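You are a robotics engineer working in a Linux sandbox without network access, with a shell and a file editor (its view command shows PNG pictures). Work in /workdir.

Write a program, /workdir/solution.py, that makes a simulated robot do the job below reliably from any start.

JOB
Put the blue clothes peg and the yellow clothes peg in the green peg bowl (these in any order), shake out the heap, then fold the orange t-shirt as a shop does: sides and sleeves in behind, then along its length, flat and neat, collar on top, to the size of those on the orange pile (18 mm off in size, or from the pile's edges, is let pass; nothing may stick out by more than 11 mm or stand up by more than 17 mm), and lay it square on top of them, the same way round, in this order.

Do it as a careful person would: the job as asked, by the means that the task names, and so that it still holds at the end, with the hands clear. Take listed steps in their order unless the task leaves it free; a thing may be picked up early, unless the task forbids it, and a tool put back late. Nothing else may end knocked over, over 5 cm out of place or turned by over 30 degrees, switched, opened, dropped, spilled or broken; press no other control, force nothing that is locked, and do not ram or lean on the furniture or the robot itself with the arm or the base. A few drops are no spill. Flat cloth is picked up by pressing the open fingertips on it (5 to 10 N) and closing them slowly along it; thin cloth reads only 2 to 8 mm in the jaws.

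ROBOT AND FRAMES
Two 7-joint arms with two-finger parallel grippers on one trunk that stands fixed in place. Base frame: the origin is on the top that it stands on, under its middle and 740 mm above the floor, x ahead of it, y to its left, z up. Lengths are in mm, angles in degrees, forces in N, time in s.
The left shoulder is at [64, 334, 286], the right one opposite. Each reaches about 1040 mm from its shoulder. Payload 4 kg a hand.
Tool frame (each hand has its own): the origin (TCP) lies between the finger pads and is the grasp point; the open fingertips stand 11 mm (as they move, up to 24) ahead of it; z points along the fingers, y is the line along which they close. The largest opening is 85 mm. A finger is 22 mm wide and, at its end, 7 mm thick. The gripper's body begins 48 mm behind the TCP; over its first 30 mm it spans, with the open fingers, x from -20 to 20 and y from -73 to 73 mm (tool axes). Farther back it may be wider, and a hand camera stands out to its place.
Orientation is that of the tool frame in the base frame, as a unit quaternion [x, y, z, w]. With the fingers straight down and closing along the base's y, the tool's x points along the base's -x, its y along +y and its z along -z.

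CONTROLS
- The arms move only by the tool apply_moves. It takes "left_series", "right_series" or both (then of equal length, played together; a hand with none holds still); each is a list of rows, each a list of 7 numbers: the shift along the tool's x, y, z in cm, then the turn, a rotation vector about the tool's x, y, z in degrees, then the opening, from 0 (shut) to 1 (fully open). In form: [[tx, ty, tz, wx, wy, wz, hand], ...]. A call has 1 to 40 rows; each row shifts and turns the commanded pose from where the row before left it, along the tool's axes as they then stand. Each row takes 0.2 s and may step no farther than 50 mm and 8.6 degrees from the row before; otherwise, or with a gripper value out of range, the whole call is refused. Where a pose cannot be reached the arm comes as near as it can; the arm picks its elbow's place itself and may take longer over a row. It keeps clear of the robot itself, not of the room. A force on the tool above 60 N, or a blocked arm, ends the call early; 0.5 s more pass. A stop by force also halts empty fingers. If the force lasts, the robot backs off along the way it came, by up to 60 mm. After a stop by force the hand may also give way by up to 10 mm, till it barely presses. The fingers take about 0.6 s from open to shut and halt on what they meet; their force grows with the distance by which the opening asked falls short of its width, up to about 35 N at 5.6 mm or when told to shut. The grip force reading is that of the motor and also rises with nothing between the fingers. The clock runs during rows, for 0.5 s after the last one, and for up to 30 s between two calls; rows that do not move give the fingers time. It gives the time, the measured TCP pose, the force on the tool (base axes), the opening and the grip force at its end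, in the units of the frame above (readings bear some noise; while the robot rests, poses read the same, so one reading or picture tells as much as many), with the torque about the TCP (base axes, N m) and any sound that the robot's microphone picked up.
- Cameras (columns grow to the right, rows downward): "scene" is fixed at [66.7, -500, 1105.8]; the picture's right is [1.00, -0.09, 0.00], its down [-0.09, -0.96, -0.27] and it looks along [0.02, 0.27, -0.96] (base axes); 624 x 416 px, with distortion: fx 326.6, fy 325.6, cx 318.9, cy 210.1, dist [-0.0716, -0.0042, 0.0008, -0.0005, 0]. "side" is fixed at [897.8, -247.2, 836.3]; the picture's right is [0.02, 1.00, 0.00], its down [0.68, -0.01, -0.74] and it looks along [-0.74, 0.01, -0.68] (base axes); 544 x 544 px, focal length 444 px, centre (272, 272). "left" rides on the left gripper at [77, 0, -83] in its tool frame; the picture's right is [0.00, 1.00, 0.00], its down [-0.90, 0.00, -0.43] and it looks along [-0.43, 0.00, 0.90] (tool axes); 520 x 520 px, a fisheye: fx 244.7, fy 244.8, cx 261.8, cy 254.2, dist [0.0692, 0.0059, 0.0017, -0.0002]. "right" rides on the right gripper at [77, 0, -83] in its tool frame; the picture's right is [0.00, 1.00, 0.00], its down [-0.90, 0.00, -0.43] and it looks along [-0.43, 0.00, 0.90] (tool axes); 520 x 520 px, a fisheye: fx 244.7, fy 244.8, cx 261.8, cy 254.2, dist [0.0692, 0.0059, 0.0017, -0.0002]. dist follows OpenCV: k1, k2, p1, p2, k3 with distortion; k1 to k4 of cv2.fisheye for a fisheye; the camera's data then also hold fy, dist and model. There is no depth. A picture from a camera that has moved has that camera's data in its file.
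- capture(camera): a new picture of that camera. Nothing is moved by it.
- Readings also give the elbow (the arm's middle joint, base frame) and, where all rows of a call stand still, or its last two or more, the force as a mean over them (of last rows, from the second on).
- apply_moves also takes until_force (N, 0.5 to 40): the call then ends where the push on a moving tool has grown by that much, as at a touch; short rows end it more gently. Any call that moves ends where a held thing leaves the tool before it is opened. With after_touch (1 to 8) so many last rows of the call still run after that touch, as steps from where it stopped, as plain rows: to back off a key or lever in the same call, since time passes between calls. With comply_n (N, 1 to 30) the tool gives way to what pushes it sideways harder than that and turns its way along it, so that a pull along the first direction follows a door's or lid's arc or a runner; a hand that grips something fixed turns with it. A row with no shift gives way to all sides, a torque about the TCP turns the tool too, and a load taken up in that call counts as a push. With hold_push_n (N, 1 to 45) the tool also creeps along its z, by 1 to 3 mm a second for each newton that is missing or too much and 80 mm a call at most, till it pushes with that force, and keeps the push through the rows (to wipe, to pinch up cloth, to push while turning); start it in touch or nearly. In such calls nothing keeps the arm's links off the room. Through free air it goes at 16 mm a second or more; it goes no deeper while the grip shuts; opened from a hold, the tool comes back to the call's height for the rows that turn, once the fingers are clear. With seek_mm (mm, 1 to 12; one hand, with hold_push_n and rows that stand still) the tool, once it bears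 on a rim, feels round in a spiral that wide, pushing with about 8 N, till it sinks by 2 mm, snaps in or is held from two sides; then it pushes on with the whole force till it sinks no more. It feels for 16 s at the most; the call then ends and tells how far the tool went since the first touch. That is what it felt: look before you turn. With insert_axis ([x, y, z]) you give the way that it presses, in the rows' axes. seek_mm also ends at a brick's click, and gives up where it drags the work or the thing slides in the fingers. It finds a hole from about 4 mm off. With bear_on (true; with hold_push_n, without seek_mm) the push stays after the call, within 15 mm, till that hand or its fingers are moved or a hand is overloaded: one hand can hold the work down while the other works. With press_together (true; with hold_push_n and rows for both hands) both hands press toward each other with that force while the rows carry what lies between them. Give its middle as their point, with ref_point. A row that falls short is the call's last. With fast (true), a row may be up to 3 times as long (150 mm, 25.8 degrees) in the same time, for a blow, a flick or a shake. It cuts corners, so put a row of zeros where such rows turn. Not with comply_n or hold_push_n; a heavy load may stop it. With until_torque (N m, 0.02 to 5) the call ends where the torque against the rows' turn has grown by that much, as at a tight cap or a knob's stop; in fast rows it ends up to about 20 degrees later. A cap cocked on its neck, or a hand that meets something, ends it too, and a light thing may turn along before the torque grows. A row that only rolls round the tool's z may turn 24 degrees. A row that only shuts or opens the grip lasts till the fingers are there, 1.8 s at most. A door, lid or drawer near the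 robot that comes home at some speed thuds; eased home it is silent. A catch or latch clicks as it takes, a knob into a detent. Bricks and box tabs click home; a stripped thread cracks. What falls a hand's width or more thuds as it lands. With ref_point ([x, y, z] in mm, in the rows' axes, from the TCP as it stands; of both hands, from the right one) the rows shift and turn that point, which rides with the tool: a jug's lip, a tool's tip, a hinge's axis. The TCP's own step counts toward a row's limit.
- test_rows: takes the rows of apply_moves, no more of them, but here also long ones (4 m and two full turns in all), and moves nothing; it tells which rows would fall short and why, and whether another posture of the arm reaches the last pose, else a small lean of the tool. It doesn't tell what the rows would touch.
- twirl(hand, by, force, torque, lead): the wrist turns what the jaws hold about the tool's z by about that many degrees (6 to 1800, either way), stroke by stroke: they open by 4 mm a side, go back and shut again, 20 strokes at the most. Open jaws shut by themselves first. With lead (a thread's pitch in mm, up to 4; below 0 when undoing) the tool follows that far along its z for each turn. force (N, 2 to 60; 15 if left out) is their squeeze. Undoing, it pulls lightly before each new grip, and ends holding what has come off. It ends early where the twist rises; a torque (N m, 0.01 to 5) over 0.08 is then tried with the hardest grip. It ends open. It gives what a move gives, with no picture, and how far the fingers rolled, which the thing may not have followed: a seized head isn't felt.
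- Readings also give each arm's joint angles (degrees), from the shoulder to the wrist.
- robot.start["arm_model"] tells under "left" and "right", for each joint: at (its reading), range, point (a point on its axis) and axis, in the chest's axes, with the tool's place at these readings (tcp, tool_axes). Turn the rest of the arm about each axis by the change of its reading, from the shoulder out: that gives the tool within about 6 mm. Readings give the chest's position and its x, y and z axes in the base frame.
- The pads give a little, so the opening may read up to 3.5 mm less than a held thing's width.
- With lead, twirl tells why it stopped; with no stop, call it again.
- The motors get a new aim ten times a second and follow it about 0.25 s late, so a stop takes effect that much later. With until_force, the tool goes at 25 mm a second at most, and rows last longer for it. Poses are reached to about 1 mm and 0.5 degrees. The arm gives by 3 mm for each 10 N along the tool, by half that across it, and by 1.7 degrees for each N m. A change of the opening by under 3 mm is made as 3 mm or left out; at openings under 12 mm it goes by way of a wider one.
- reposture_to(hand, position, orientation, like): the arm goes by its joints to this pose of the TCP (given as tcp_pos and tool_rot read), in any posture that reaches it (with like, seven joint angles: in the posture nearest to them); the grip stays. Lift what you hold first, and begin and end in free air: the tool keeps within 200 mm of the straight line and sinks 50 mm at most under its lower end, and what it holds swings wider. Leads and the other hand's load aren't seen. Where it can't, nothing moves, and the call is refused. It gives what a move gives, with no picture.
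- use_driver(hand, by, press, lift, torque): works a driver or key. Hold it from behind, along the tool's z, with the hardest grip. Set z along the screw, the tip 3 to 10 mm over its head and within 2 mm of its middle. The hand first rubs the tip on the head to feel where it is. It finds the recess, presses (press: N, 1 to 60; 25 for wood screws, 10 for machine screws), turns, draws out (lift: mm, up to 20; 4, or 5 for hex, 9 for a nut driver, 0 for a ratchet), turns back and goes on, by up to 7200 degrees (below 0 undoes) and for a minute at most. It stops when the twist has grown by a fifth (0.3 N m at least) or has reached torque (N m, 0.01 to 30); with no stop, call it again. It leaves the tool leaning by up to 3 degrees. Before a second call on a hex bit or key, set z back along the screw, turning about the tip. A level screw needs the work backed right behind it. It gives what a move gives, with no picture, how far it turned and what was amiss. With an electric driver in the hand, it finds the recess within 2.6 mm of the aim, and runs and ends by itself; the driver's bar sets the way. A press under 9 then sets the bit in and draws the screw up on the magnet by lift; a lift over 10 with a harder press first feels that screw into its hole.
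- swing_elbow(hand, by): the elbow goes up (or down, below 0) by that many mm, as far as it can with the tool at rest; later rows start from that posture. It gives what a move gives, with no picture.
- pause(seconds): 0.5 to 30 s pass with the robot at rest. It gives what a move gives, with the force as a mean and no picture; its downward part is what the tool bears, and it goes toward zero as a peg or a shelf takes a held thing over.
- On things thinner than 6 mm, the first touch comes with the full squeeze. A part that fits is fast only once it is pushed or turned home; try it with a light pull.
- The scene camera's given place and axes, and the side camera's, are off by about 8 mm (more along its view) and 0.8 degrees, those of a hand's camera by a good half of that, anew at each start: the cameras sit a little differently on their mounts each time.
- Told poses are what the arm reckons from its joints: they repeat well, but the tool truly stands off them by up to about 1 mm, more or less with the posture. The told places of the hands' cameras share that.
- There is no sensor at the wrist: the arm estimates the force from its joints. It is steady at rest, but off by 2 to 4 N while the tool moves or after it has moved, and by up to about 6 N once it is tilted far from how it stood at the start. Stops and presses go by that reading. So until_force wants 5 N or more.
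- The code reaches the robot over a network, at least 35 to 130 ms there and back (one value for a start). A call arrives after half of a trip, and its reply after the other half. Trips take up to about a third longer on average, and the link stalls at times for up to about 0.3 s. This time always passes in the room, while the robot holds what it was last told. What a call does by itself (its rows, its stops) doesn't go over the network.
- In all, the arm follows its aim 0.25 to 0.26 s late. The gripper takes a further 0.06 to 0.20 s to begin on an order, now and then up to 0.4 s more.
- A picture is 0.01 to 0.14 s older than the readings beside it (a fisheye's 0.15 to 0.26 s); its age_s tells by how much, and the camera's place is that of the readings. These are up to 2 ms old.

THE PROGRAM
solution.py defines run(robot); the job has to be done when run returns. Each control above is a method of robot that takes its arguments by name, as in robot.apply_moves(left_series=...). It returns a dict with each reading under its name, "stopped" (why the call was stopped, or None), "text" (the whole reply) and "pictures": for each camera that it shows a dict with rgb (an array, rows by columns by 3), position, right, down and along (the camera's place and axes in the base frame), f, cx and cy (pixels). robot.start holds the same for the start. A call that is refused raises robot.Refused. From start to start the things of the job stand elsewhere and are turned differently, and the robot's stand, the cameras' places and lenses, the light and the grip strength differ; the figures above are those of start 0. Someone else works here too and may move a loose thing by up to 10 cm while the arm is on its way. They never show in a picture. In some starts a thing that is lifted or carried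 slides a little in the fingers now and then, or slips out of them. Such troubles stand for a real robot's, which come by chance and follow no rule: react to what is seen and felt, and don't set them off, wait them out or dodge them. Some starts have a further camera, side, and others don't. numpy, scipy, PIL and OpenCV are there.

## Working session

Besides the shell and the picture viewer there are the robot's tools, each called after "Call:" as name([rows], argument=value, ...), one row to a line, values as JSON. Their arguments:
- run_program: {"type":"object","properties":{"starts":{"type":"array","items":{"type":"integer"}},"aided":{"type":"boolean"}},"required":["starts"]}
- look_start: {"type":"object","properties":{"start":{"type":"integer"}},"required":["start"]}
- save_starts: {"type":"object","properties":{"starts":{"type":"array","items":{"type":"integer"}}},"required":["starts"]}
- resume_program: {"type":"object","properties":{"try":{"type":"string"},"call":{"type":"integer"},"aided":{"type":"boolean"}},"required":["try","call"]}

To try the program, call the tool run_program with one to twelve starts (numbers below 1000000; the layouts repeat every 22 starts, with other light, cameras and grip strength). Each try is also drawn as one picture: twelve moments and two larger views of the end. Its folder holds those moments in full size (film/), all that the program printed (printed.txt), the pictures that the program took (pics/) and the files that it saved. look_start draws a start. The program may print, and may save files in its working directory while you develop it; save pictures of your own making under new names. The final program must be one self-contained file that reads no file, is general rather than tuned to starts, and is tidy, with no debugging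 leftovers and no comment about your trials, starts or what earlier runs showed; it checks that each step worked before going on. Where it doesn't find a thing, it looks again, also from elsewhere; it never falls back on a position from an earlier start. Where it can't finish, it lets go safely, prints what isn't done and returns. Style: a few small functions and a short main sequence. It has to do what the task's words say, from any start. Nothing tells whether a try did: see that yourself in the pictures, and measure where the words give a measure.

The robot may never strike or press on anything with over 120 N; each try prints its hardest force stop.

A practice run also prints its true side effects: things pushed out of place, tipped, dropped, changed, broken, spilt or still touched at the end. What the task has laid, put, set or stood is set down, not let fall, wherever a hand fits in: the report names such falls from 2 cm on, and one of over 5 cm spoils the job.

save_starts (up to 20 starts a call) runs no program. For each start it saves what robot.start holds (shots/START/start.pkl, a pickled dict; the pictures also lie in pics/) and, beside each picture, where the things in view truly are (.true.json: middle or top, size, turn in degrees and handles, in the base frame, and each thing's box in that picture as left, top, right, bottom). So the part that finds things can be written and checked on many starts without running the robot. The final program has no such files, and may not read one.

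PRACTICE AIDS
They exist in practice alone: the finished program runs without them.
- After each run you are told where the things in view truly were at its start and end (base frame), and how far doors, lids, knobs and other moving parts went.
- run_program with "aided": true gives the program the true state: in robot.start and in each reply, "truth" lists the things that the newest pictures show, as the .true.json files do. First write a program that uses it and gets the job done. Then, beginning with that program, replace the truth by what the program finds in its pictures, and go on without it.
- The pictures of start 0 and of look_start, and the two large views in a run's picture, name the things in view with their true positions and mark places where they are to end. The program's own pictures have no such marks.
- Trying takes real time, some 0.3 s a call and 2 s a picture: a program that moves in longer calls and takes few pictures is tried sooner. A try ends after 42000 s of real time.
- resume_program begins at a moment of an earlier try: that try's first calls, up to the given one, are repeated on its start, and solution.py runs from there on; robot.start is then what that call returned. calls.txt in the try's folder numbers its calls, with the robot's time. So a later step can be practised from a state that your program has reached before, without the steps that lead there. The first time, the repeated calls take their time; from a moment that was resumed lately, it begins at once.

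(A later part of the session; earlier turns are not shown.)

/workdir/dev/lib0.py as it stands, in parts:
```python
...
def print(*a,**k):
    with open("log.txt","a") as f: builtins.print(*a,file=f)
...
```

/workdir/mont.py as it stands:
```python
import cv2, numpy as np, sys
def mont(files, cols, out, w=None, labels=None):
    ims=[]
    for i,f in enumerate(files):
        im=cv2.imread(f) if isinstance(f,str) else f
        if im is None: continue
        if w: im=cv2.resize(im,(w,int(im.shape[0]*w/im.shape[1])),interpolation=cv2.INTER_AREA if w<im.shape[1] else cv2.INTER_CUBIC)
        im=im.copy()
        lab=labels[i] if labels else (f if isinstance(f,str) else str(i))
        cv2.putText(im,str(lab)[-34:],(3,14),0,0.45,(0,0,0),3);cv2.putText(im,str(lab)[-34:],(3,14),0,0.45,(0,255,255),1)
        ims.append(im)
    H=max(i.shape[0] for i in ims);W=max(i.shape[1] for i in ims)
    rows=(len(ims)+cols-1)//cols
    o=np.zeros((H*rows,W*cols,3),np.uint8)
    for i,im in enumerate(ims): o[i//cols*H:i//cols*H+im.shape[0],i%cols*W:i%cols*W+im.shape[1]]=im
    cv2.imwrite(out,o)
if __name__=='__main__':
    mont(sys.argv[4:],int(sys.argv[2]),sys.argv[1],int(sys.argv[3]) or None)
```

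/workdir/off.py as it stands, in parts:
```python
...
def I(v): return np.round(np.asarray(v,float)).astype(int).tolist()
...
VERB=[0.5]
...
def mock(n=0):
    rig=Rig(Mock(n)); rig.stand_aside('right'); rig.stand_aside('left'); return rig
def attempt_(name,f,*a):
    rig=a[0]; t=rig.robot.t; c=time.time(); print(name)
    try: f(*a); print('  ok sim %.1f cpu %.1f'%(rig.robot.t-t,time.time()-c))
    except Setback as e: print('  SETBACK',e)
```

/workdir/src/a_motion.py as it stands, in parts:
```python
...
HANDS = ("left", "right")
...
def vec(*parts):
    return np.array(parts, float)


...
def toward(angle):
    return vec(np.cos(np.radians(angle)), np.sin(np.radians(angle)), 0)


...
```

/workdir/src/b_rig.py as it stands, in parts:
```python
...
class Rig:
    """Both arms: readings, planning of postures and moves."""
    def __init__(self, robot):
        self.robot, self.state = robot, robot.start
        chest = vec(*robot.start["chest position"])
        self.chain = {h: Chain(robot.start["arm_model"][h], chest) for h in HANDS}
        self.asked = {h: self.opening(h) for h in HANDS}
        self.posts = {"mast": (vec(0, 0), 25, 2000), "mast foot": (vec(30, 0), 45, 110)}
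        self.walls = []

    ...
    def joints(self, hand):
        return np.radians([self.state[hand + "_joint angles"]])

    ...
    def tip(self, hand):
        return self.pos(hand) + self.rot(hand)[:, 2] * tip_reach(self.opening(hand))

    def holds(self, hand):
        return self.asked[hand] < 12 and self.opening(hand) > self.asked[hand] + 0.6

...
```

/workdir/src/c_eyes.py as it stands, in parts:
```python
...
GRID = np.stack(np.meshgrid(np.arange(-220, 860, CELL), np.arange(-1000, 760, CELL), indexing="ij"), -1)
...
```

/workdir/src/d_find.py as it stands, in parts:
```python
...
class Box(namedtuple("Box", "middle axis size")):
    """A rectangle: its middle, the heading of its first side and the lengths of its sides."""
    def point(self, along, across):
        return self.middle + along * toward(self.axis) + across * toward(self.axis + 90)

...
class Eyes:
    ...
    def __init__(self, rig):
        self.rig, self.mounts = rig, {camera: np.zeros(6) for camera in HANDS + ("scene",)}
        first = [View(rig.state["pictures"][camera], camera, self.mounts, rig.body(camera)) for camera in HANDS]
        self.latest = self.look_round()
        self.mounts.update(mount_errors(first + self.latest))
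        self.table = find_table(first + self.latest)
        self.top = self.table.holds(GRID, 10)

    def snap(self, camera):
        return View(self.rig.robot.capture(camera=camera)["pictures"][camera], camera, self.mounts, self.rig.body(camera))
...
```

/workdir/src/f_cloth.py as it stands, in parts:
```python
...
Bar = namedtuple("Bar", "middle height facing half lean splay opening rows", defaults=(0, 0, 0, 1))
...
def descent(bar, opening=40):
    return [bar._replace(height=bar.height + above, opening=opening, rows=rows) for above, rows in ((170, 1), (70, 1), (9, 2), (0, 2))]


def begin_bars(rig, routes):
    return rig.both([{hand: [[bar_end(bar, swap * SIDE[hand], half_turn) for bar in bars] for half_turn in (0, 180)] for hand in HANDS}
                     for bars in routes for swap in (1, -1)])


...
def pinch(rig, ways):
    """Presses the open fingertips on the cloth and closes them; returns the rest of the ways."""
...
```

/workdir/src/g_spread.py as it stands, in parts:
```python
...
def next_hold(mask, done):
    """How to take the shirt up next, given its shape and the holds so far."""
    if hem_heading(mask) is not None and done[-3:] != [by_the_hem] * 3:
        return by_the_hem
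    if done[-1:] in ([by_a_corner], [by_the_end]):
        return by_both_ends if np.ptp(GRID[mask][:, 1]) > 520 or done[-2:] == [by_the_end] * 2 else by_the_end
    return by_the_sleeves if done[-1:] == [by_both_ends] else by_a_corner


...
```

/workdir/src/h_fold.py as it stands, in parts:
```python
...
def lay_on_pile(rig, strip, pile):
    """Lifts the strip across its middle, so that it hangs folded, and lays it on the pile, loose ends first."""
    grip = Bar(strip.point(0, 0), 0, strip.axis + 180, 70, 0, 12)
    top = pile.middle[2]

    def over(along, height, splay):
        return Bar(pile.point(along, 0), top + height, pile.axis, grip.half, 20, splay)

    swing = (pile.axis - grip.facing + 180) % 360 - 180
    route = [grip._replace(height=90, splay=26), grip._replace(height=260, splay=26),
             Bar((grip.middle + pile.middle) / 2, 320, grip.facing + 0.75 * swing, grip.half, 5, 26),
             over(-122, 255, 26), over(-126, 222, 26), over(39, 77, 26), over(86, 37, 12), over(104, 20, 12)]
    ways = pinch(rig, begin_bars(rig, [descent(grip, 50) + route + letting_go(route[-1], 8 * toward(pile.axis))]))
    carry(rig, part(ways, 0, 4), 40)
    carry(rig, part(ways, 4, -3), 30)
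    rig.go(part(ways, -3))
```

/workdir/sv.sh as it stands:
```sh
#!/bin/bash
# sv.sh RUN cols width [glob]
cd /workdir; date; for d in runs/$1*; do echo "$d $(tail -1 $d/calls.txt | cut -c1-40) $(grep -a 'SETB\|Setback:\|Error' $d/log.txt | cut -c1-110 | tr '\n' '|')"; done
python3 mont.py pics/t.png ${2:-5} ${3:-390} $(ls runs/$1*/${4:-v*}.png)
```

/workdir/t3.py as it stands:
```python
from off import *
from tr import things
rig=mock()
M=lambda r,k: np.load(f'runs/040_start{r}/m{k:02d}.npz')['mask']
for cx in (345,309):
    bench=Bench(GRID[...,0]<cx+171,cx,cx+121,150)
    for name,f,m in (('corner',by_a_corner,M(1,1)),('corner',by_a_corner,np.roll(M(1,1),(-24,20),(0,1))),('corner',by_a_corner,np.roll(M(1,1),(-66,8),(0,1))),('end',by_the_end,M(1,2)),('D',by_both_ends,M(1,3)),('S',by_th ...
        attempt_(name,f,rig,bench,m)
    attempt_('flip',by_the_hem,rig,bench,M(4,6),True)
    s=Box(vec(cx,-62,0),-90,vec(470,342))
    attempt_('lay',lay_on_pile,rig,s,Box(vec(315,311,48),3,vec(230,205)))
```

```bash
cd /workdir && ./sv.sh 043 8 245; for n in 6 7 8 9 11 21; do echo == $n; grep -a -A100 'STEP lay_on' runs/043_start$n/log.txt | grep -a '^[0-9].*appl\|^   plan' | tail -n +1 | awk '/plan/{printf "%s ",$4;next}{a[++n]=$0}END{print "";print a[n-1];print a[n]}' | cut -c1-200; grep -a 'reach\|meet' runs/043_start$n/texts.txt | cut -c1-190; done
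```

```text
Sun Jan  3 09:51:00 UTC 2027
runs/043_start11 211 401.1 s apply_moves <run_path>.Setback: stopped in row 16 (left hand): the arm was blocked (upper arm on something outside); the c|
runs/043_start21 219 431.6 s apply_moves <run_path>.Setback: stopped in row 4 (left hand): the arm was blocked (upper arm on something outside); the co|
runs/043_start6 217 432.9 s apply_moves <run_path>.Setback: stopped in row 2 (left hand): the arm was blocked (upper arm on something outside); the co|
runs/043_start7 214 412.0 s apply_moves <run_path>.Setback: stopped in row 22 (left hand): the arm was blocked (upper arm on something outside); the c|
runs/043_start8 216 415.9 s apply_moves <run_path>.Setback: stopped in row 22 (left hand): the arm was blocked (upper arm on something outside); the c|
runs/043_start9 219 425.7 s apply_moves <run_path>.Setback: stopped in row 4 (left hand): the arm was blocked (upper arm on something outside); the co|
== 6
1.00 0.72 1.00 1.00 
215 [427|2685] apply   R[325,106,400] o50.0 F[0,-1,0] q[46,20,-19,68,7,82,-5]
217 [433|2690] apply  stopped in row 2 (left hand): the arm was blocked (upper arm on something outside); the co L[390,459,438] o50.0 F[-1,0,-1] q[84,-26,86,79,10,97,56]
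== 7
0.55 0.72 1.00 -8.71 
213 [406|2290] apply   L[233,-49,29] o7.2 F[2,1,8] q[49,45,-36,116,64,41,-128] R[382,-55,29] o7.2 F[-1,2,10] q[34,44,0,102,-10,44,-30]
214 [412|2420] apply  stopped in row 22 (left hand): the arm was blocked (upper arm on something outside); the c L[221,357,324] o6.4 F[0,2,-1] q[77,-42,66,113,8,93,63] R[224,203,321] o3.6 F[-2,0,-1] q
== 8
1.00 0.72 
215 [409|2351] apply   L[248,-57,30] o8.8 F[0,-3,10] q[46,46,-39,114,64,44,-129] R[396,-54,30] o8.4 F[-2,-1,7] q[25,46,-15,98,5,46,-40]
216 [416|2488] apply  stopped in row 22 (left hand): the arm was blocked (upper arm on something outside); the c L[213,352,325] o6.8 F[0,0,-1] q[62,-27,70,115,0,92,80] R[231,195,324] o7.2 F[-3,-1,0] q
== 9
1.00 0.72 
218 [424|2815] apply   L[229,384,322] o6.4 F[0,-1,-2] q[74,-34,80,110,5,95,79] R[239,223,321] o6.4 F[0,1,3] q[56,29,0,74,-33,70,-137]
219 [426|2850] apply  stopped in row 4 (left hand): the arm was blocked (upper arm on something outside); the co L[231,387,283] o6.4 F[0,-1,-1] q[76,-33,87,115,7,88,82] R[240,225,284] o6.4 F[0,0,3] q[
== 11
0.92 0.72 
210 [396|2097] apply   L[245,-54,30] o4.4 F[0,-1,3] q[46,46,-39,114,64,43,-127] R[394,-57,29] o6.4 F[1,0,12] q[25,46,-15,99,5,46,-41]
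211 [401|2197] apply  stopped in row 16 (left hand): the arm was blocked (upper arm on something outside); the c L[278,128,320] o4.4 F[-2,-1,-1] q[48,-17,13,123,-8,53,16] R[366,21,319] o6.0 F[1,2,0] q
78 apply_moves ['left hand out of reach, approached as far as the arm can: row 1 (row 1: joint 4 at its end (1 is at the shoulder); short by 40.0 mm and 0.0 degrees)', "left joints allow a t
== 21
0.82 0.72 
218 [430|2515] apply   L[230,395,324] o6.5 F[-1,0,1] q[78,-34,82,108,7,98,84] R[225,236,319] o5.9 F[-2,0,-1] q[52,28,-11,76,-26,62,-149]
219 [432|2541] apply  stopped in row 4 (left hand): the arm was blocked (upper arm on something outside); the co L[228,398,288] o6.5 F[-2,2,2] q[79,-35,85,113,10,92,83] R[227,234,286] o5.9 F[-1,3,-3] 
```

View /workdir/pics/t.png

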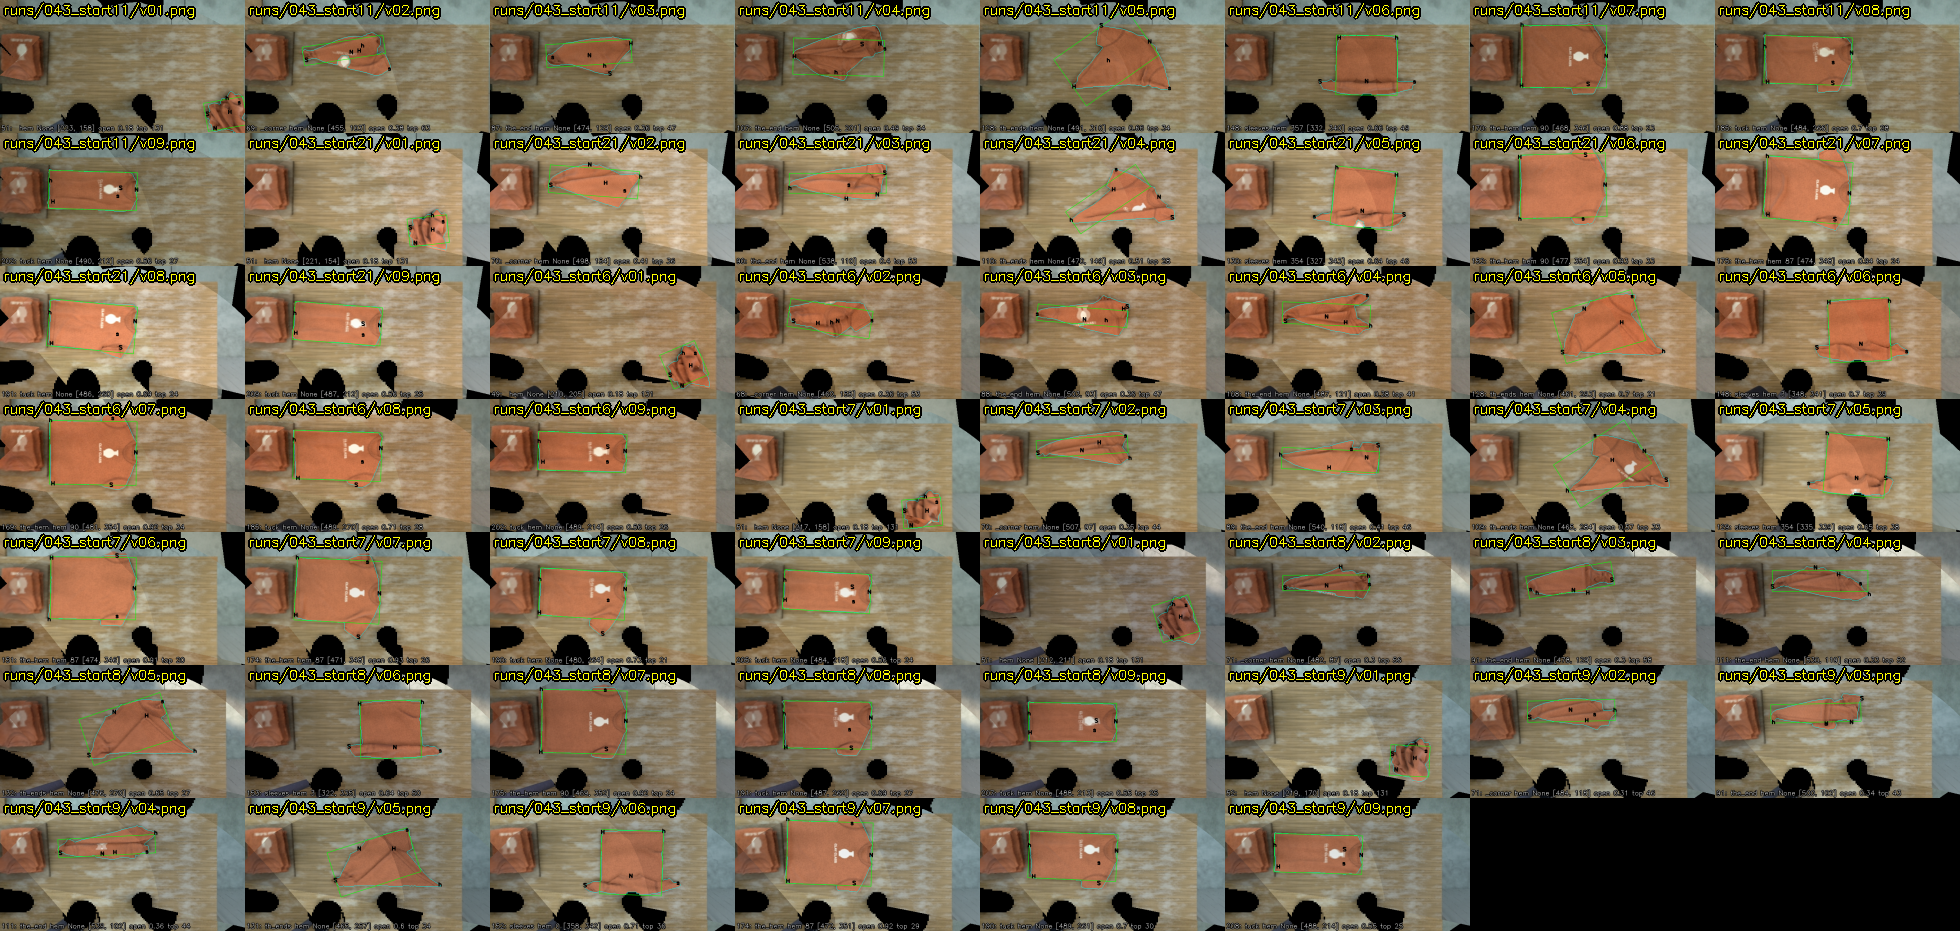

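```bash
cd /workdir && python3 mont.py pics/t.png 3 640 $(ls runs/043_start11/film/* | tail -1) $(ls runs/043_start7/film/* | tail -1) $(ls runs/043_start6/film/* | tail -1) $(ls runs/043_start11/pics/*scene.png | tail -1) $(ls runs/043_start11/pics/*left.png | sed -n 7p) shots/0/pics/*side.png
```

```text
(no output)
```

View /workdir/pics/t.png

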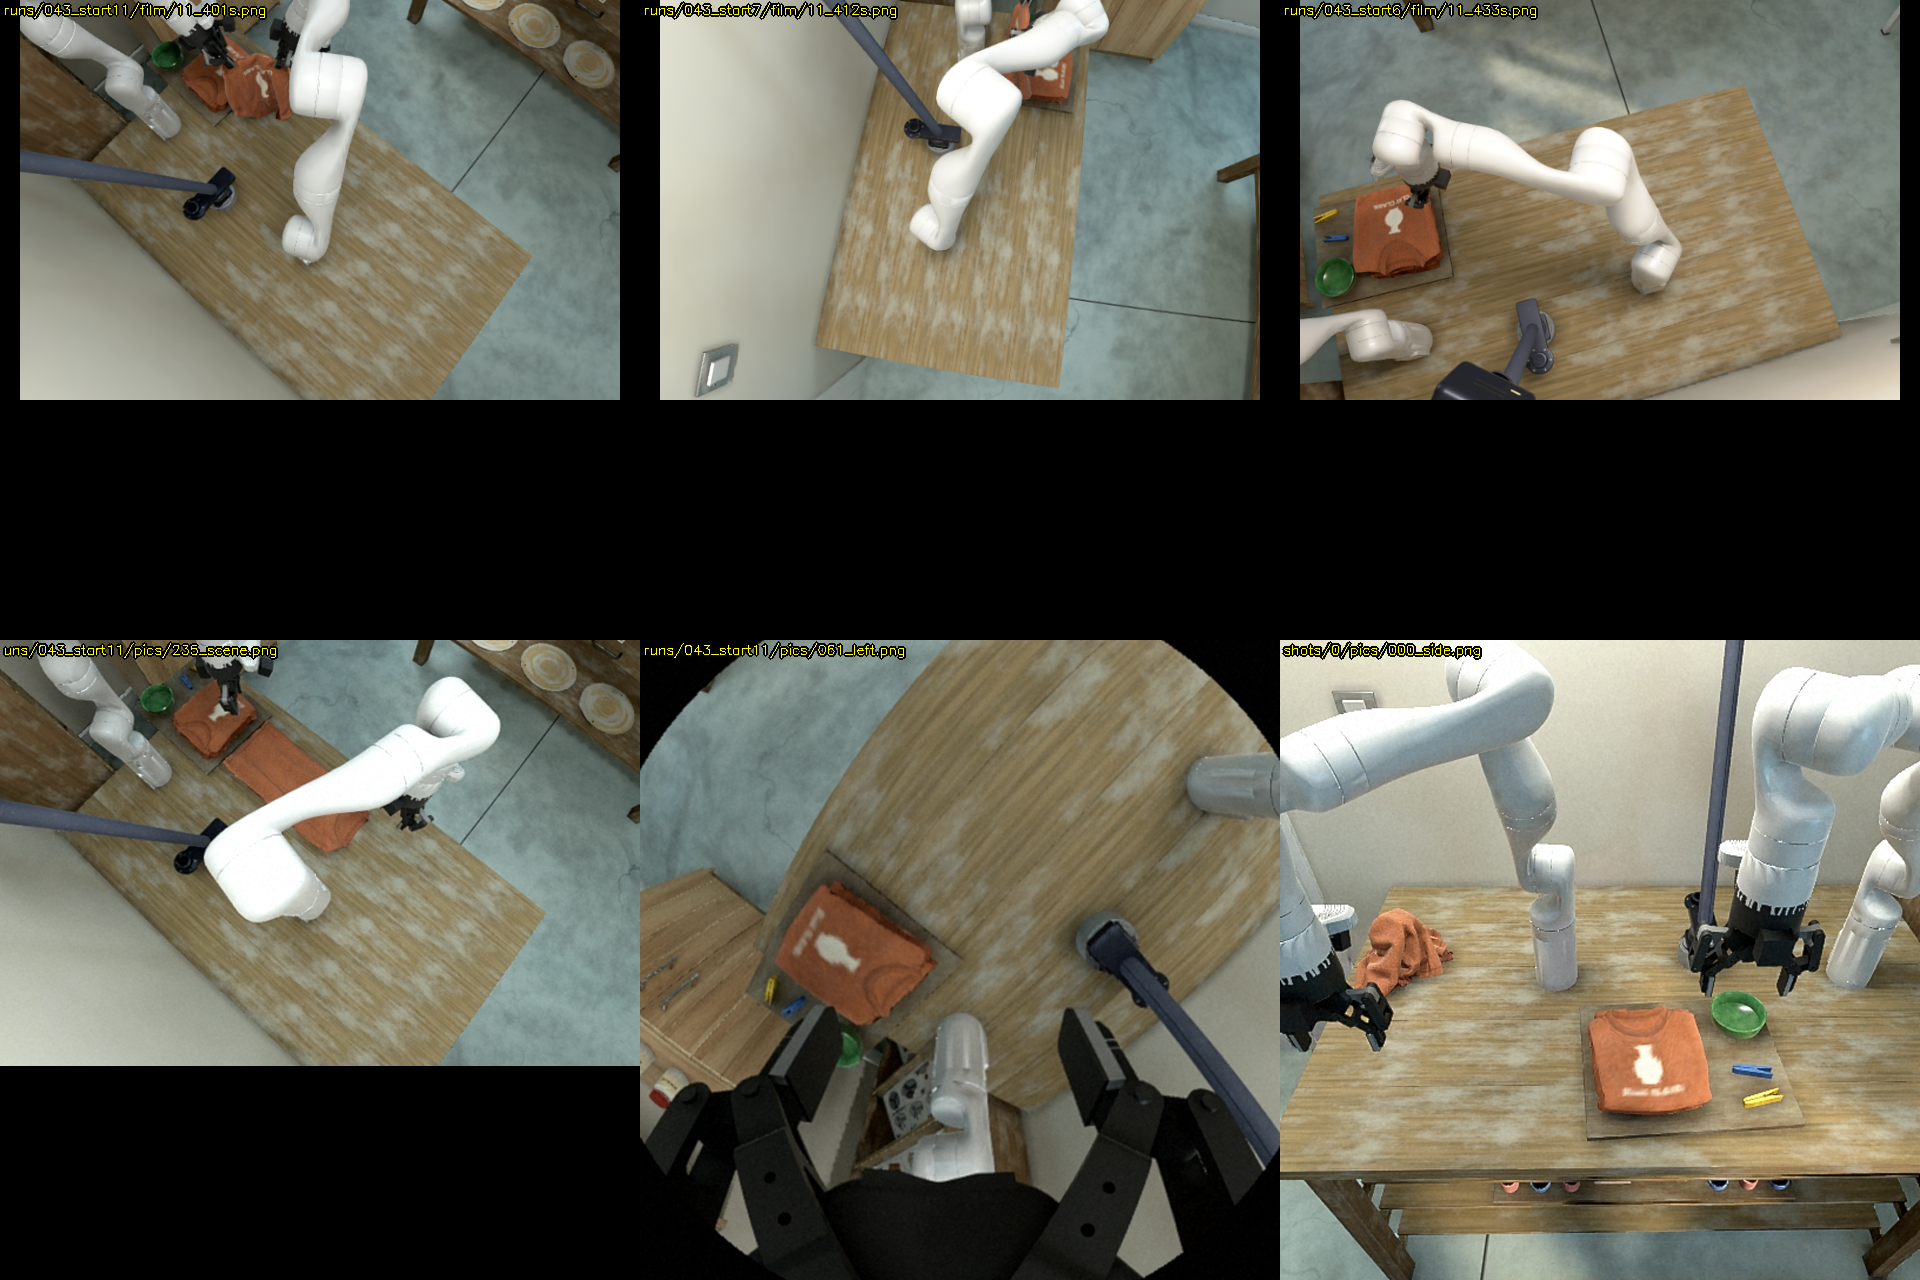

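```bash
cd /workdir && grep -a -B1 -A100 'STEP lay_on' runs/043_start6/log.txt | grep -av 'plan' | head -28 | cut -c1-200; python3 - <<'E'
import cv2,glob
a=cv2.imread('runs/043_start6/film.png'); cv2.imwrite('pics/t.png',cv2.resize(a[600:],None,fx=1.5,fy=1.5,interpolation=cv2.INTER_CUBIC))
E
```

```text
SHIRT None [344, -53, 0] ax-92.2 [489, 214] print 5196.0 [87, 6]
STEP lay_on_pile
203 [398|2346] repos   L[270,-51,190] o50.0 F[-1,1,0] q[30,33,-58,104,45,63,-104]
204 [399|2347] apply   L[269,-50,191] o50.0 F[0,0,0] q[30,33,-58,104,45,64,-104]
205 [402|2349] repos   R[419,-56,191] o50.0 F[0,-2,0] q[26,33,-10,86,-2,72,-37]
206 [403|2350] apply   R[419,-56,190] o50.0 F[0,-2,0] q[26,33,-10,86,-2,71,-37]
207 [405|2352] apply   L[269,-50,91] o50.0 F[0,-1,-1] q[37,42,-48,111,57,52,-116] R[417,-55,92] o50.0 F[-1,-2,1] q[27,41,-10,92,-1,57,-36]
208 [406|2357] apply   L[269,-50,30] o50.0 F[0,0,0] q[41,48,-42,113,66,46,-125] R[418,-56,30] o50.0 F[1,-2,0] q[27,47,-9,94,-1,49,-35]
      T [[407,187,2],[289,165,5],[373,-194,8],[292,-194,1]] neck [351,-291,2] open 0.56 top 26.0 C[[460,183],[246,182],[233,-274],[445,-277]]
209 [406|2369] apply   L[269,-50,27] o50.0 F[0,0,2] q[41,48,-42,113,67,45,-125] R[418,-56,27] o50.0 F[0,-2,4] q[27,47,-9,94,-1,49,-35]
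      T [[407,187,2],[289,165,5],[373,-194,8],[292,-194,1]] neck [351,-291,2] open 0.56 top 26.0 C[[446,-277],[460,183],[245,182],[233,-274]]
210 [407|2382] apply   L[269,-50,26] o50.4 F[-2,0,6] q[41,48,-42,113,67,45,-125] R[418,-55,26] o50.4 F[-1,-3,8] q[27,47,-9,94,0,48,-35]
      T [[407,187,2],[289,165,5],[373,-194,8],[292,-194,1]] neck [352,-291,2] open 0.56 top 26.0 C[[446,-277],[460,183],[245,182],[233,-274]]
211 [409|2420] apply   L[270,-51,30] o7.2 F[-1,1,7] q[41,48,-42,113,66,45,-125] R[419,-54,29] o7.2 F[1,-2,9] q[27,47,-9,94,-1,49,-35]
      T [[408,170,2],[284,145,5],[372,-175,8],[292,-175,1]] neck [349,-271,2] open 0.52 top 29.0 C[[459,165],[241,160],[229,-250],[444,-257]]
212 [417|2584] apply   L[254,396,320] o6.1 F[-2,0,-1] q[84,-26,96,105,3,96,94] R[249,232,319] o6.5 F[0,0,0] q[55,29,-2,75,-31,66,-143]
      T [[222,272,72],[254,372,93],[220,321,144],[251,315,139]] neck [212,299,79] open 0.1 top 321.0 C[[276,392],[193,422],[163,239],[248,213]]
213 [420|2656] apply   L[481,384,90] o6.1 F[-3,0,0] q[138,-57,128,86,30,77,74] R[475,230,90] o6.5 F[-1,-1,0] q[42,66,1,40,-29,77,-129]
      T [[256,260,61],[286,387,77],[318,320,82],[319,298,64]] neck [259,306,56] open 0.28 top 93.0 C[[478,413],[278,439],[261,208],[468,204]]
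214 [423|2682] apply   L[493,383,267] o50.0 F[-2,1,-1] q[139,-45,123,70,22,100,78] R[484,230,265] o50.0 F[1,-2,-1] q[44,50,3,42,-26,78,-129]
      T [[256,259,60],[285,386,77],[318,320,82],[318,298,63]] neck [258,305,55] open 0.29 top 93.0 C[[487,411],[276,437],[261,207],[473,203]]
215 [427|2685] apply   R[325,106,400] o50.0 F[0,-1,0] q[46,20,-19,68,7,82,-5]
216 [431|2688] repos  stopped (left hand): the arm was blocked (upper arm on something outside); the commanded p L[391,463,439] o50.0 F[-2,0,0] q[86,-31,82,78,14,99,52]
217 [433|2690] apply  stopped in row 2 (left hand): the arm was blocked (upper arm on something outside); the co L[390,459,438] o50.0 F[-1,0,-1] q[84,-26,86,79,10,97,56]
Traceback (most recent call last):
  File "solution.py", line 1098, in run
    try: f(robot)
         ~^^^^^^^
```

View /workdir/pics/t.png

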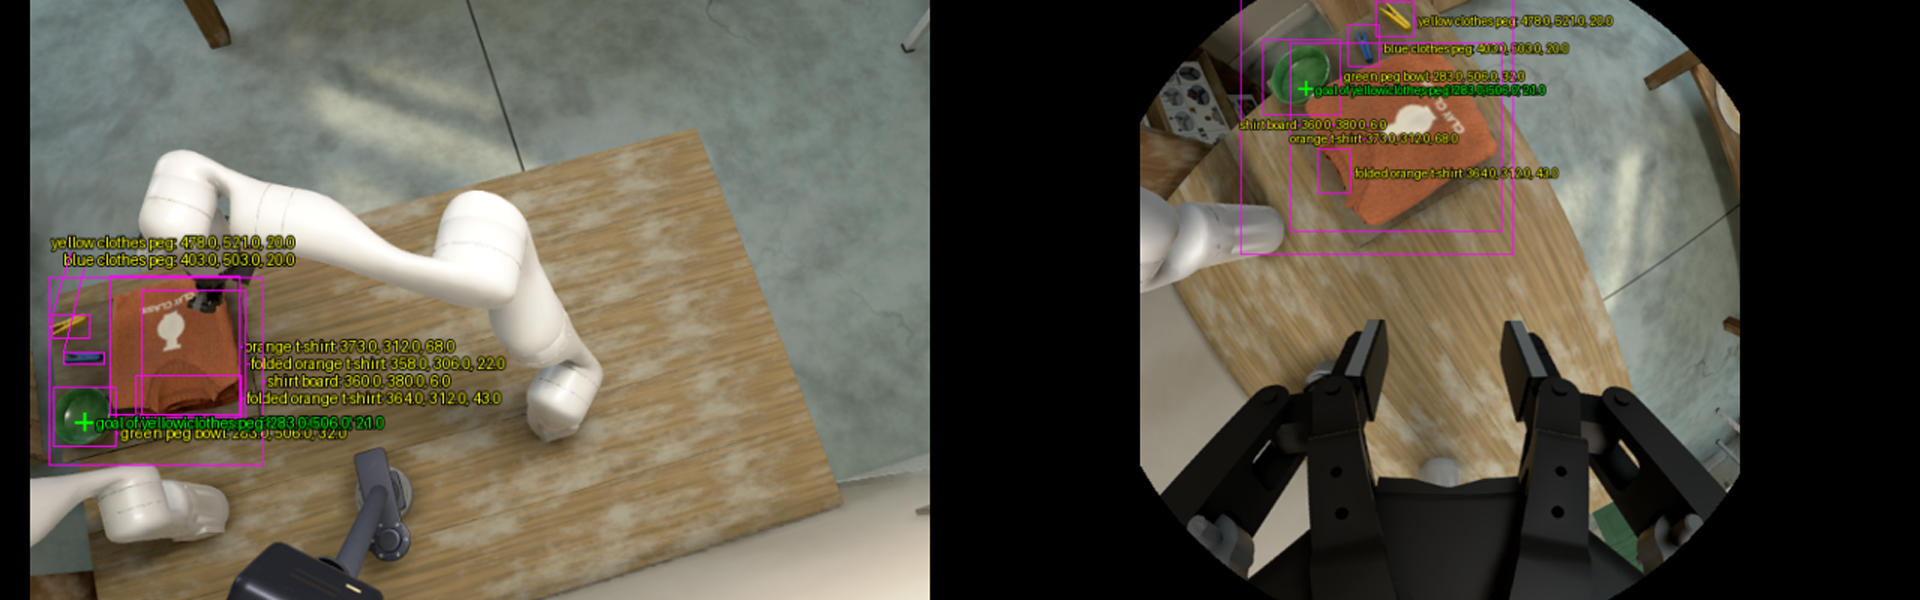

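```bash
cd /workdir && python3 - <<'E'
p='src/b_rig.py'; s=open(p).read()
s=s.replace('''"mast foot": (vec(30, 0), 45, 110)}''','''"mast foot": (vec(30, 0), 45, 110),
                      "room behind the left shoulder": (vec(-20, 700), 260, 2000)}''')
open(p,'w').write(s)
p='src/d_find.py'; s=open(p).read()
s=s.replace('''        self.top = self.table.holds(GRID, 10)
''','''        self.top = self.table.holds(GRID, 10)
        rig.walls.append((self.table.point(-self.table.size[0] / 2, 0), toward(self.table.axis)))
''')
open(p,'w').write(s)
p='src/g_spread.py'; s=open(p).read()
s=s.replace("> 520 or","> 495 or")
open(p,'w').write(s)
p='src/h_fold.py'; s=open(p).read()
a=s.index("    def over(")
b=s.index("    ways = pinch(rig, begin_bars(rig, [descent(grip, 50)")
s=s[:a]+'''    def over(along, height, lean, splay):
        return Bar(pile.point(along, 0), top + height, pile.axis, grip.half, lean, splay)

    route = [grip._replace(height=90, splay=26), grip._replace(height=260, splay=26),
             Bar(grip.middle + vec(20, -20, 0), 300, (grip.facing + pile.axis) / 2, grip.half, 12, 26),
             Bar(grip.middle + vec(20, 0, 0), 320, pile.axis, grip.half, 30, 26),
             over(-122, 255, 35, 26), over(-126, 222, 35, 26), over(39, 77, 28, 26), over(86, 37, 22, 12), over(104, 20, 20, 12)]
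'''+s[b:].replace("0, 4)","0, 5)").replace("ways, 4,","ways, 5,")
open(p,'w').write(s)
E
cat > t8.py <<'E'
from off import *
VERB[0]=.95
_go=Rig.go
def go(self,w,*a):
    _go(self,w,*a)
    if len(w)>1 and len(w['left'])>2: print('     ',[(I(self.tip(h)),I(np.degrees(self.joints(h)[0]))) for h in HANDS])
Rig.go=go
for cx,px_,ax in ((345,364,0),(345,315,5),(309,315,-2)):
    attempt_(f'lay {cx} {px_}',lay_on_pile,mock(),Box(vec(cx,-55,0),-92,vec(470,342)),Box(vec(px_,311,48),ax,vec(230,205)))
E
./py t8.py; ./py t3.py | grep -B1 'room\|SETB'; for n in 6 7 8 9 11 21; do cat runs/043_start$n/table.json | cut -c1-150; echo; done
```

```text
lay 345 364
   right room 0.72 at leg 1.00 miss 0 alone 3.22 q[28, 41, -7, 92, -3, 57, -34] p[419, -58, 91] z[-21, 1, -98]
      [([242, 381, 303], [-27, 8, 0, 103, -6, 99, 109]), ([242, 241, 303], [50, 36, 0, 68, -43, 79, -139])]
      [([468, 381, 68], [-13, 45, 0, 86, -8, 71, 105]), ([468, 241, 68], [43, 67, 7, 40, -35, 78, -125])]
      [([484, 381, 248], [-13, 35, 0, 69, -8, 98, 101]), ([484, 241, 248], [42, 52, 6, 40, -35, 82, -124])]
  ok sim 21.2 cpu 0.9
lay 345 315
   left room 0.72 at leg 1.00 miss 0 alone 2.80 q[55, 33, -20, 111, 37, 39, -99] p[271, -52, 91] z[21, -1, -98]
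   right room 0.72 at leg 1.00 miss 0 alone 3.22 q[28, 41, -7, 92, -3, 57, -34] p[419, -58, 91] z[-21, 1, -98]
      [([187, 370, 303], [-30, 3, 7, 111, -7, 100, 116]), ([200, 231, 303], [52, 34, -2, 72, -42, 79, -137])]
      [([413, 390, 68], [-14, 40, 5, 99, -11, 64, 108]), ([425, 250, 68], [47, 66, 6, 41, -32, 79, -125])]
      [([428, 391, 248], [-13, 28, 5, 82, -10, 93, 103]), ([441, 252, 248], [49, 49, 8, 44, -29, 80, -125])]
  ok sim 21.2 cpu 1.0
lay 309 315
   left room 0.67 at leg 5.00 miss 0 alone 0.67 q[58, 16, -34, 102, 38, 69, -104] p[228, -52, 282] z[44, -2, -90]
   right room 0.72 at leg 1.00 miss 0 alone 3.22 q[35, 37, 0, 99, -9, 54, -31] p[383, -58, 91] z[-21, 1, -98]
      [([196, 385, 303], [-19, 3, 11, 109, -4, 99, 115]), ([191, 245, 303], [52, 31, -5, 77, -42, 71, -142])]
      [([421, 377, 68], [-7, 41, 9, 97, -13, 66, 113]), ([417, 237, 68], [48, 64, 6, 43, -28, 79, -133])]
      [([437, 377, 248], [-6, 29, 11, 80, -10, 94, 108]), ([432, 237, 248], [48, 48, 6, 44, -28, 82, -133])]
  ok sim 21.2 cpu 1.0
H
   left room 0.38 at leg 9.75 miss 0 alone 2.03 q[67, 12, -5, 63, -11, 69, -71] p[187, -230, 534] z[0, -62, -79]
   right room 0.38 at leg 9.75 miss 0 alone 0.66 q[5, 17, -49, 61, 52, 108, -47] p[493, -234, 535] z[40, -45, -80]
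--
flip
   left room 0.43 at leg 7.00 miss 0 alone 0.43 q[34, -8, -5, 78, -15, 100, 5] p[233, 86, 513] z[-3, -29, -96]
   right room 0.43 at leg 9.75 miss 0 alone 0.63 q[4, 18, -50, 61, 53, 108, 133] p[496, -234, 535] z[40, -45, -80]
--
flip
   left room 0.49 at leg 11.00 miss 0 alone 1.92 q[35, 15, -55, 79, 12, 54, -89] p[149, -230, 459] z[0, -62, -79]
   right room 0.49 at leg 11.00 miss 0 alone 1.25 q[22, 14, -18, 71, 34, 101, 140] p[464, -234, 461] z[23, -44, -87]
[[166.0, -180.0, 0.0], 0.0, [774.0, 1238.0]]

[[140.0, -155.0, 0.0], 0.0, [722.0, 1188.0]]

[[141.0, -181.0, 0.0], 0.0, [724.0, 1240.0]]

[[165.0, -155.0, 0.0], 0.0, [772.0, 1188.0]]

[[141.0, -230.0, 0.0], 0.0, [724.0, 1338.0]]

[[165.0, -155.0, 0.0], 0.0, [772.0, 1188.0]]
```

```bash
cd /workdir && ls && wc -l src/*.py && cat mx.sh && cat src/a_motion.py
```

```text
__pycache__
cam.py
cs.py
dev
k.py
mk.sh
mont.py
mx.sh
off.py
pics
py
runs
shots
show.sh
solution.py
src
start0
sv.sh
t1.py
t2.py
t3.py
t4.py
t5.py
t6.py
t7.py
t8.py
tr.py
tv.py
  157 src/a_motion.py
  191 src/b_rig.py
  135 src/c_eyes.py
  169 src/d_find.py
   87 src/e_pegs.py
   77 src/f_cloth.py
  183 src/g_spread.py
   43 src/h_fold.py
 1042 total
#!/bin/bash
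# mx.sh eN [run whose calibration to embed]
cd /workdir; (cat src/*.py dev/spy.py dev/util.py; [ -n "$2" ] && echo "MOUNTS=$(cat runs/$2/mounts.json)" && echo "TABLE=$(cat runs/$2/table.json)"; cat dev/$1.py) > solution.py; python3 -m py_compile solution.py; date
from collections import namedtuple

import cv2
import numpy as np
from scipy import ndimage, optimize
from scipy.spatial.transform import Rotation

HANDS = ("left", "right")
OTHER = {"left": "right", "right": "left"}
SIDE = {"left": 1, "right": -1}
UP = np.array([0.0, 0.0, 1.0])
JAWS = 85.0
CAMERA = 77.0
WRIST = 310.0


class Setback(Exception):
    """A step did not work out."""


# ---------------------------------------------------------------- geometry

def vec(*parts):
    return np.array(parts, float)


def unit(v):
    return np.asarray(v, float) / np.linalg.norm(v)


def at(point, z):
    return vec(point[0], point[1], z)


def heading(v):
    return np.degrees(np.arctan2(v[1], v[0]))


def toward(angle):
    return vec(np.cos(np.radians(angle)), np.sin(np.radians(angle)), 0)


def turn(axis, angle):
    return Rotation.from_rotvec(unit(axis) * np.radians(angle)).as_matrix()


def aim(azimuth, elevation, roll=0.0):
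    """Tool axes with the fingers pointing this way; without roll the camera is on top."""
    level = np.column_stack([UP, vec(0, -1, 0), vec(1, 0, 0)])
    return turn(UP, azimuth) @ turn(vec(0, -1, 0), elevation) @ level @ turn(UP, roll)


def tip_reach(opening):
    """How far the fingertips stand ahead of the TCP."""
    return np.interp(opening, [0, 25, 38, 51, 68, 85], [24.4, 24.1, 23.1, 21.2, 17.4, 11.4])


# ---------------------------------------------------------------- arms

Step = namedtuple("Step", "pos rot opening rows", defaults=(None, None, None, 1))


def touching(point, height, rot, opening=0.0, rows=1):
    """The step that brings the fingertips over a point."""
    return Step(at(point, height) - rot[:, 2] * tip_reach(opening), rot, opening, rows)


def filled(way, start):
    """The way with all that its steps leave out taken from the step before."""
    steps = [start]
    for step in way:
        steps.append(Step(*[old if new is None else new for old, new in zip(steps[-1], step)]))
    return steps[1:]


def sampled(way, parts=8):
    """Positions and axes at even parts of each leg of a way."""
    share = np.arange(1, parts + 1)[:, None] / parts
    pos, rot = [way[0].pos[None]], [way[0].rot[None]]
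    for a, b in zip(way, way[1:]):
        pos.append(a.pos + share * (b.pos - a.pos))
        rot.append(a.rot @ Rotation.from_rotvec(share * Rotation.from_matrix(a.rot.T @ b.rot).as_rotvec()).as_matrix())
    return np.concatenate(pos), np.concatenate(rot)


class Chain:
    """Kinematics of one arm, for many postures at once."""

    HAND_BALLS = np.array([[0, 0, -240], [0, 0, -170], [0, 0, -110], [0, 40, -65], [0, -40, -65],
                           [77, 0, -88], [55, 25, -165], [55, -25, -165], [0, 0, 0]], float)
    RADII = np.array([48, 48, 48, 48, 44, 42, 42, 42, 42, 44, 42, 24, 24, 34, 24, 24, 24], float)

    def __init__(self, model, chest):
        self.rest = np.radians(model["at"])
        self.low, self.high = np.radians(model["range"]).T
        self.points = np.array(model["point"]) + chest
        self.axes = np.array([unit(a) for a in model["axis"]])
        self.tcp = np.array(model["tcp"]) + chest
        self.tool = Rotation.from_matrix(np.array(model["tool_axes"]).T).as_matrix()
        self.cross = np.array([np.cross(np.eye(3), a) for a in self.axes])
        self.foot = at(self.points[0], 0)

    def place(self, q):
        """TCP, tool axes, joint points and joint axes."""
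        change = (q - self.rest)[..., None, None]
        turns = np.eye(3) + np.sin(change) * self.cross + (1 - np.cos(change)) * (self.cross @ self.cross)
        rot, shift = np.eye(3)[None], np.zeros((len(q), 3))
        points, axes = np.empty((2, len(q), 7, 3))
        for i in range(7):
            points[:, i], axes[:, i] = rot @ self.points[i] + shift, rot @ self.axes[i]
            rot = rot @ turns[:, i]
            shift = points[:, i] - rot @ self.points[i]
        return rot @ self.tcp + shift, rot @ self.tool, points, axes

    def solve(self, q, pos, rot, rounds):
        """Least joint motion to a pose, as the arm itself does it, and what is left over in mm."""
        for _ in range(rounds):
            tcp, tool, points, axes = self.place(q)
            miss = np.hstack([(pos - tcp) / 300, Rotation.from_matrix(rot @ tool.swapaxes(1, 2)).as_rotvec()])
            jac = np.concatenate([np.cross(axes, tcp[:, None] - points) / 300, axes], 2)
            step = (jac @ np.linalg.solve(jac.swapaxes(1, 2) @ jac + 5e-4 * np.eye(6), miss[..., None]))[..., 0]
            step /= np.maximum(1, 2 * np.abs(step).max(1, keepdims=True))
            q = np.clip(q + step, self.low, self.high)
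        return q, 300 * np.linalg.norm(miss, axis=1)

    def balls(self, q):
        """Middles of the balls that cover the arm."""
        tcp, tool, points, _ = self.place(q)
        share = np.arange(1, 5)[:, None] / 4
        links = [points[:, a, None] + share * (points[:, b, None] - points[:, a, None]) for a, b in ((1, 3), (3, 5))]
        return np.concatenate(links + [tcp[:, None] + self.HAND_BALLS @ tool.swapaxes(1, 2)], 1)

    def strain(self, tip, fingers):
        """How far the arm is from ease with the fingertips here, for each of these directions of the fingers."""
        wrist = tip - fingers * (WRIST + 20) - self.points[1]
        span, out = np.linalg.norm(wrist, axis=1), np.linalg.norm(wrist[:, :2], axis=1)
        upper, fore = np.linalg.norm(self.points[[3, 5]] - self.points[[1, 3]], axis=1)
        slope = np.arctan2(wrist[:, 2], out) - np.arccos(np.clip((span ** 2 + fore ** 2 - upper ** 2) / (2 * span * fore), -1, 1))
        forearm = np.c_[wrist[:, :2] * (np.cos(slope) / out)[:, None], np.sin(slope)]
        bend = np.degrees(np.arccos((forearm * fingers).sum(1).clip(-1, 1)))
        return (span - span.clip(275, 695)) ** 2 + np.minimum(out - 220, 0) ** 2 + (3 * np.maximum(bend - 98, 0)) ** 2

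    def eased(self, step):
        """The step with the tool leant about its tip as far as the arm needs it; low down the jaws stay level."""
        tip = step.pos + step.rot[:, 2] * tip_reach(step.opening)
        leans = np.arange(-30, 31)[:, None] * step.rot[:, 1] if tip[2] < 80 else np.mgrid[-60:61:4, -60:61:4, :1].reshape(3, -1).T
        turns = Rotation.from_rotvec(np.radians(leans))
        lean = turns[np.argmin((leans ** 2).sum(1) / 4 + self.strain(tip, turns.apply(step.rot[:, 2])))].as_matrix()
        return step._replace(pos=tip + lean @ (step.pos - tip), rot=lean @ step.rot)

    def postures(self, pos, rot):
        """Postures with the elbow up that reach a pose."""
        bearing = np.radians(heading(pos - WRIST * rot[:, 2] - self.foot)) * self.axes[0, 2]
        seeds = [[bearing + swing, 0.6, swing * 1.2, 1.6, twist, bend, roll]
                 for swing in (-0.7, -0.35, 0, 0.35, 0.7) for twist, bend in ((0, 0.9), (0, -0.9)) for roll in (-2, 0, 2)]
        q, miss = self.solve(np.array(seeds), pos, rot, 16)
        return q[miss < 1]
```

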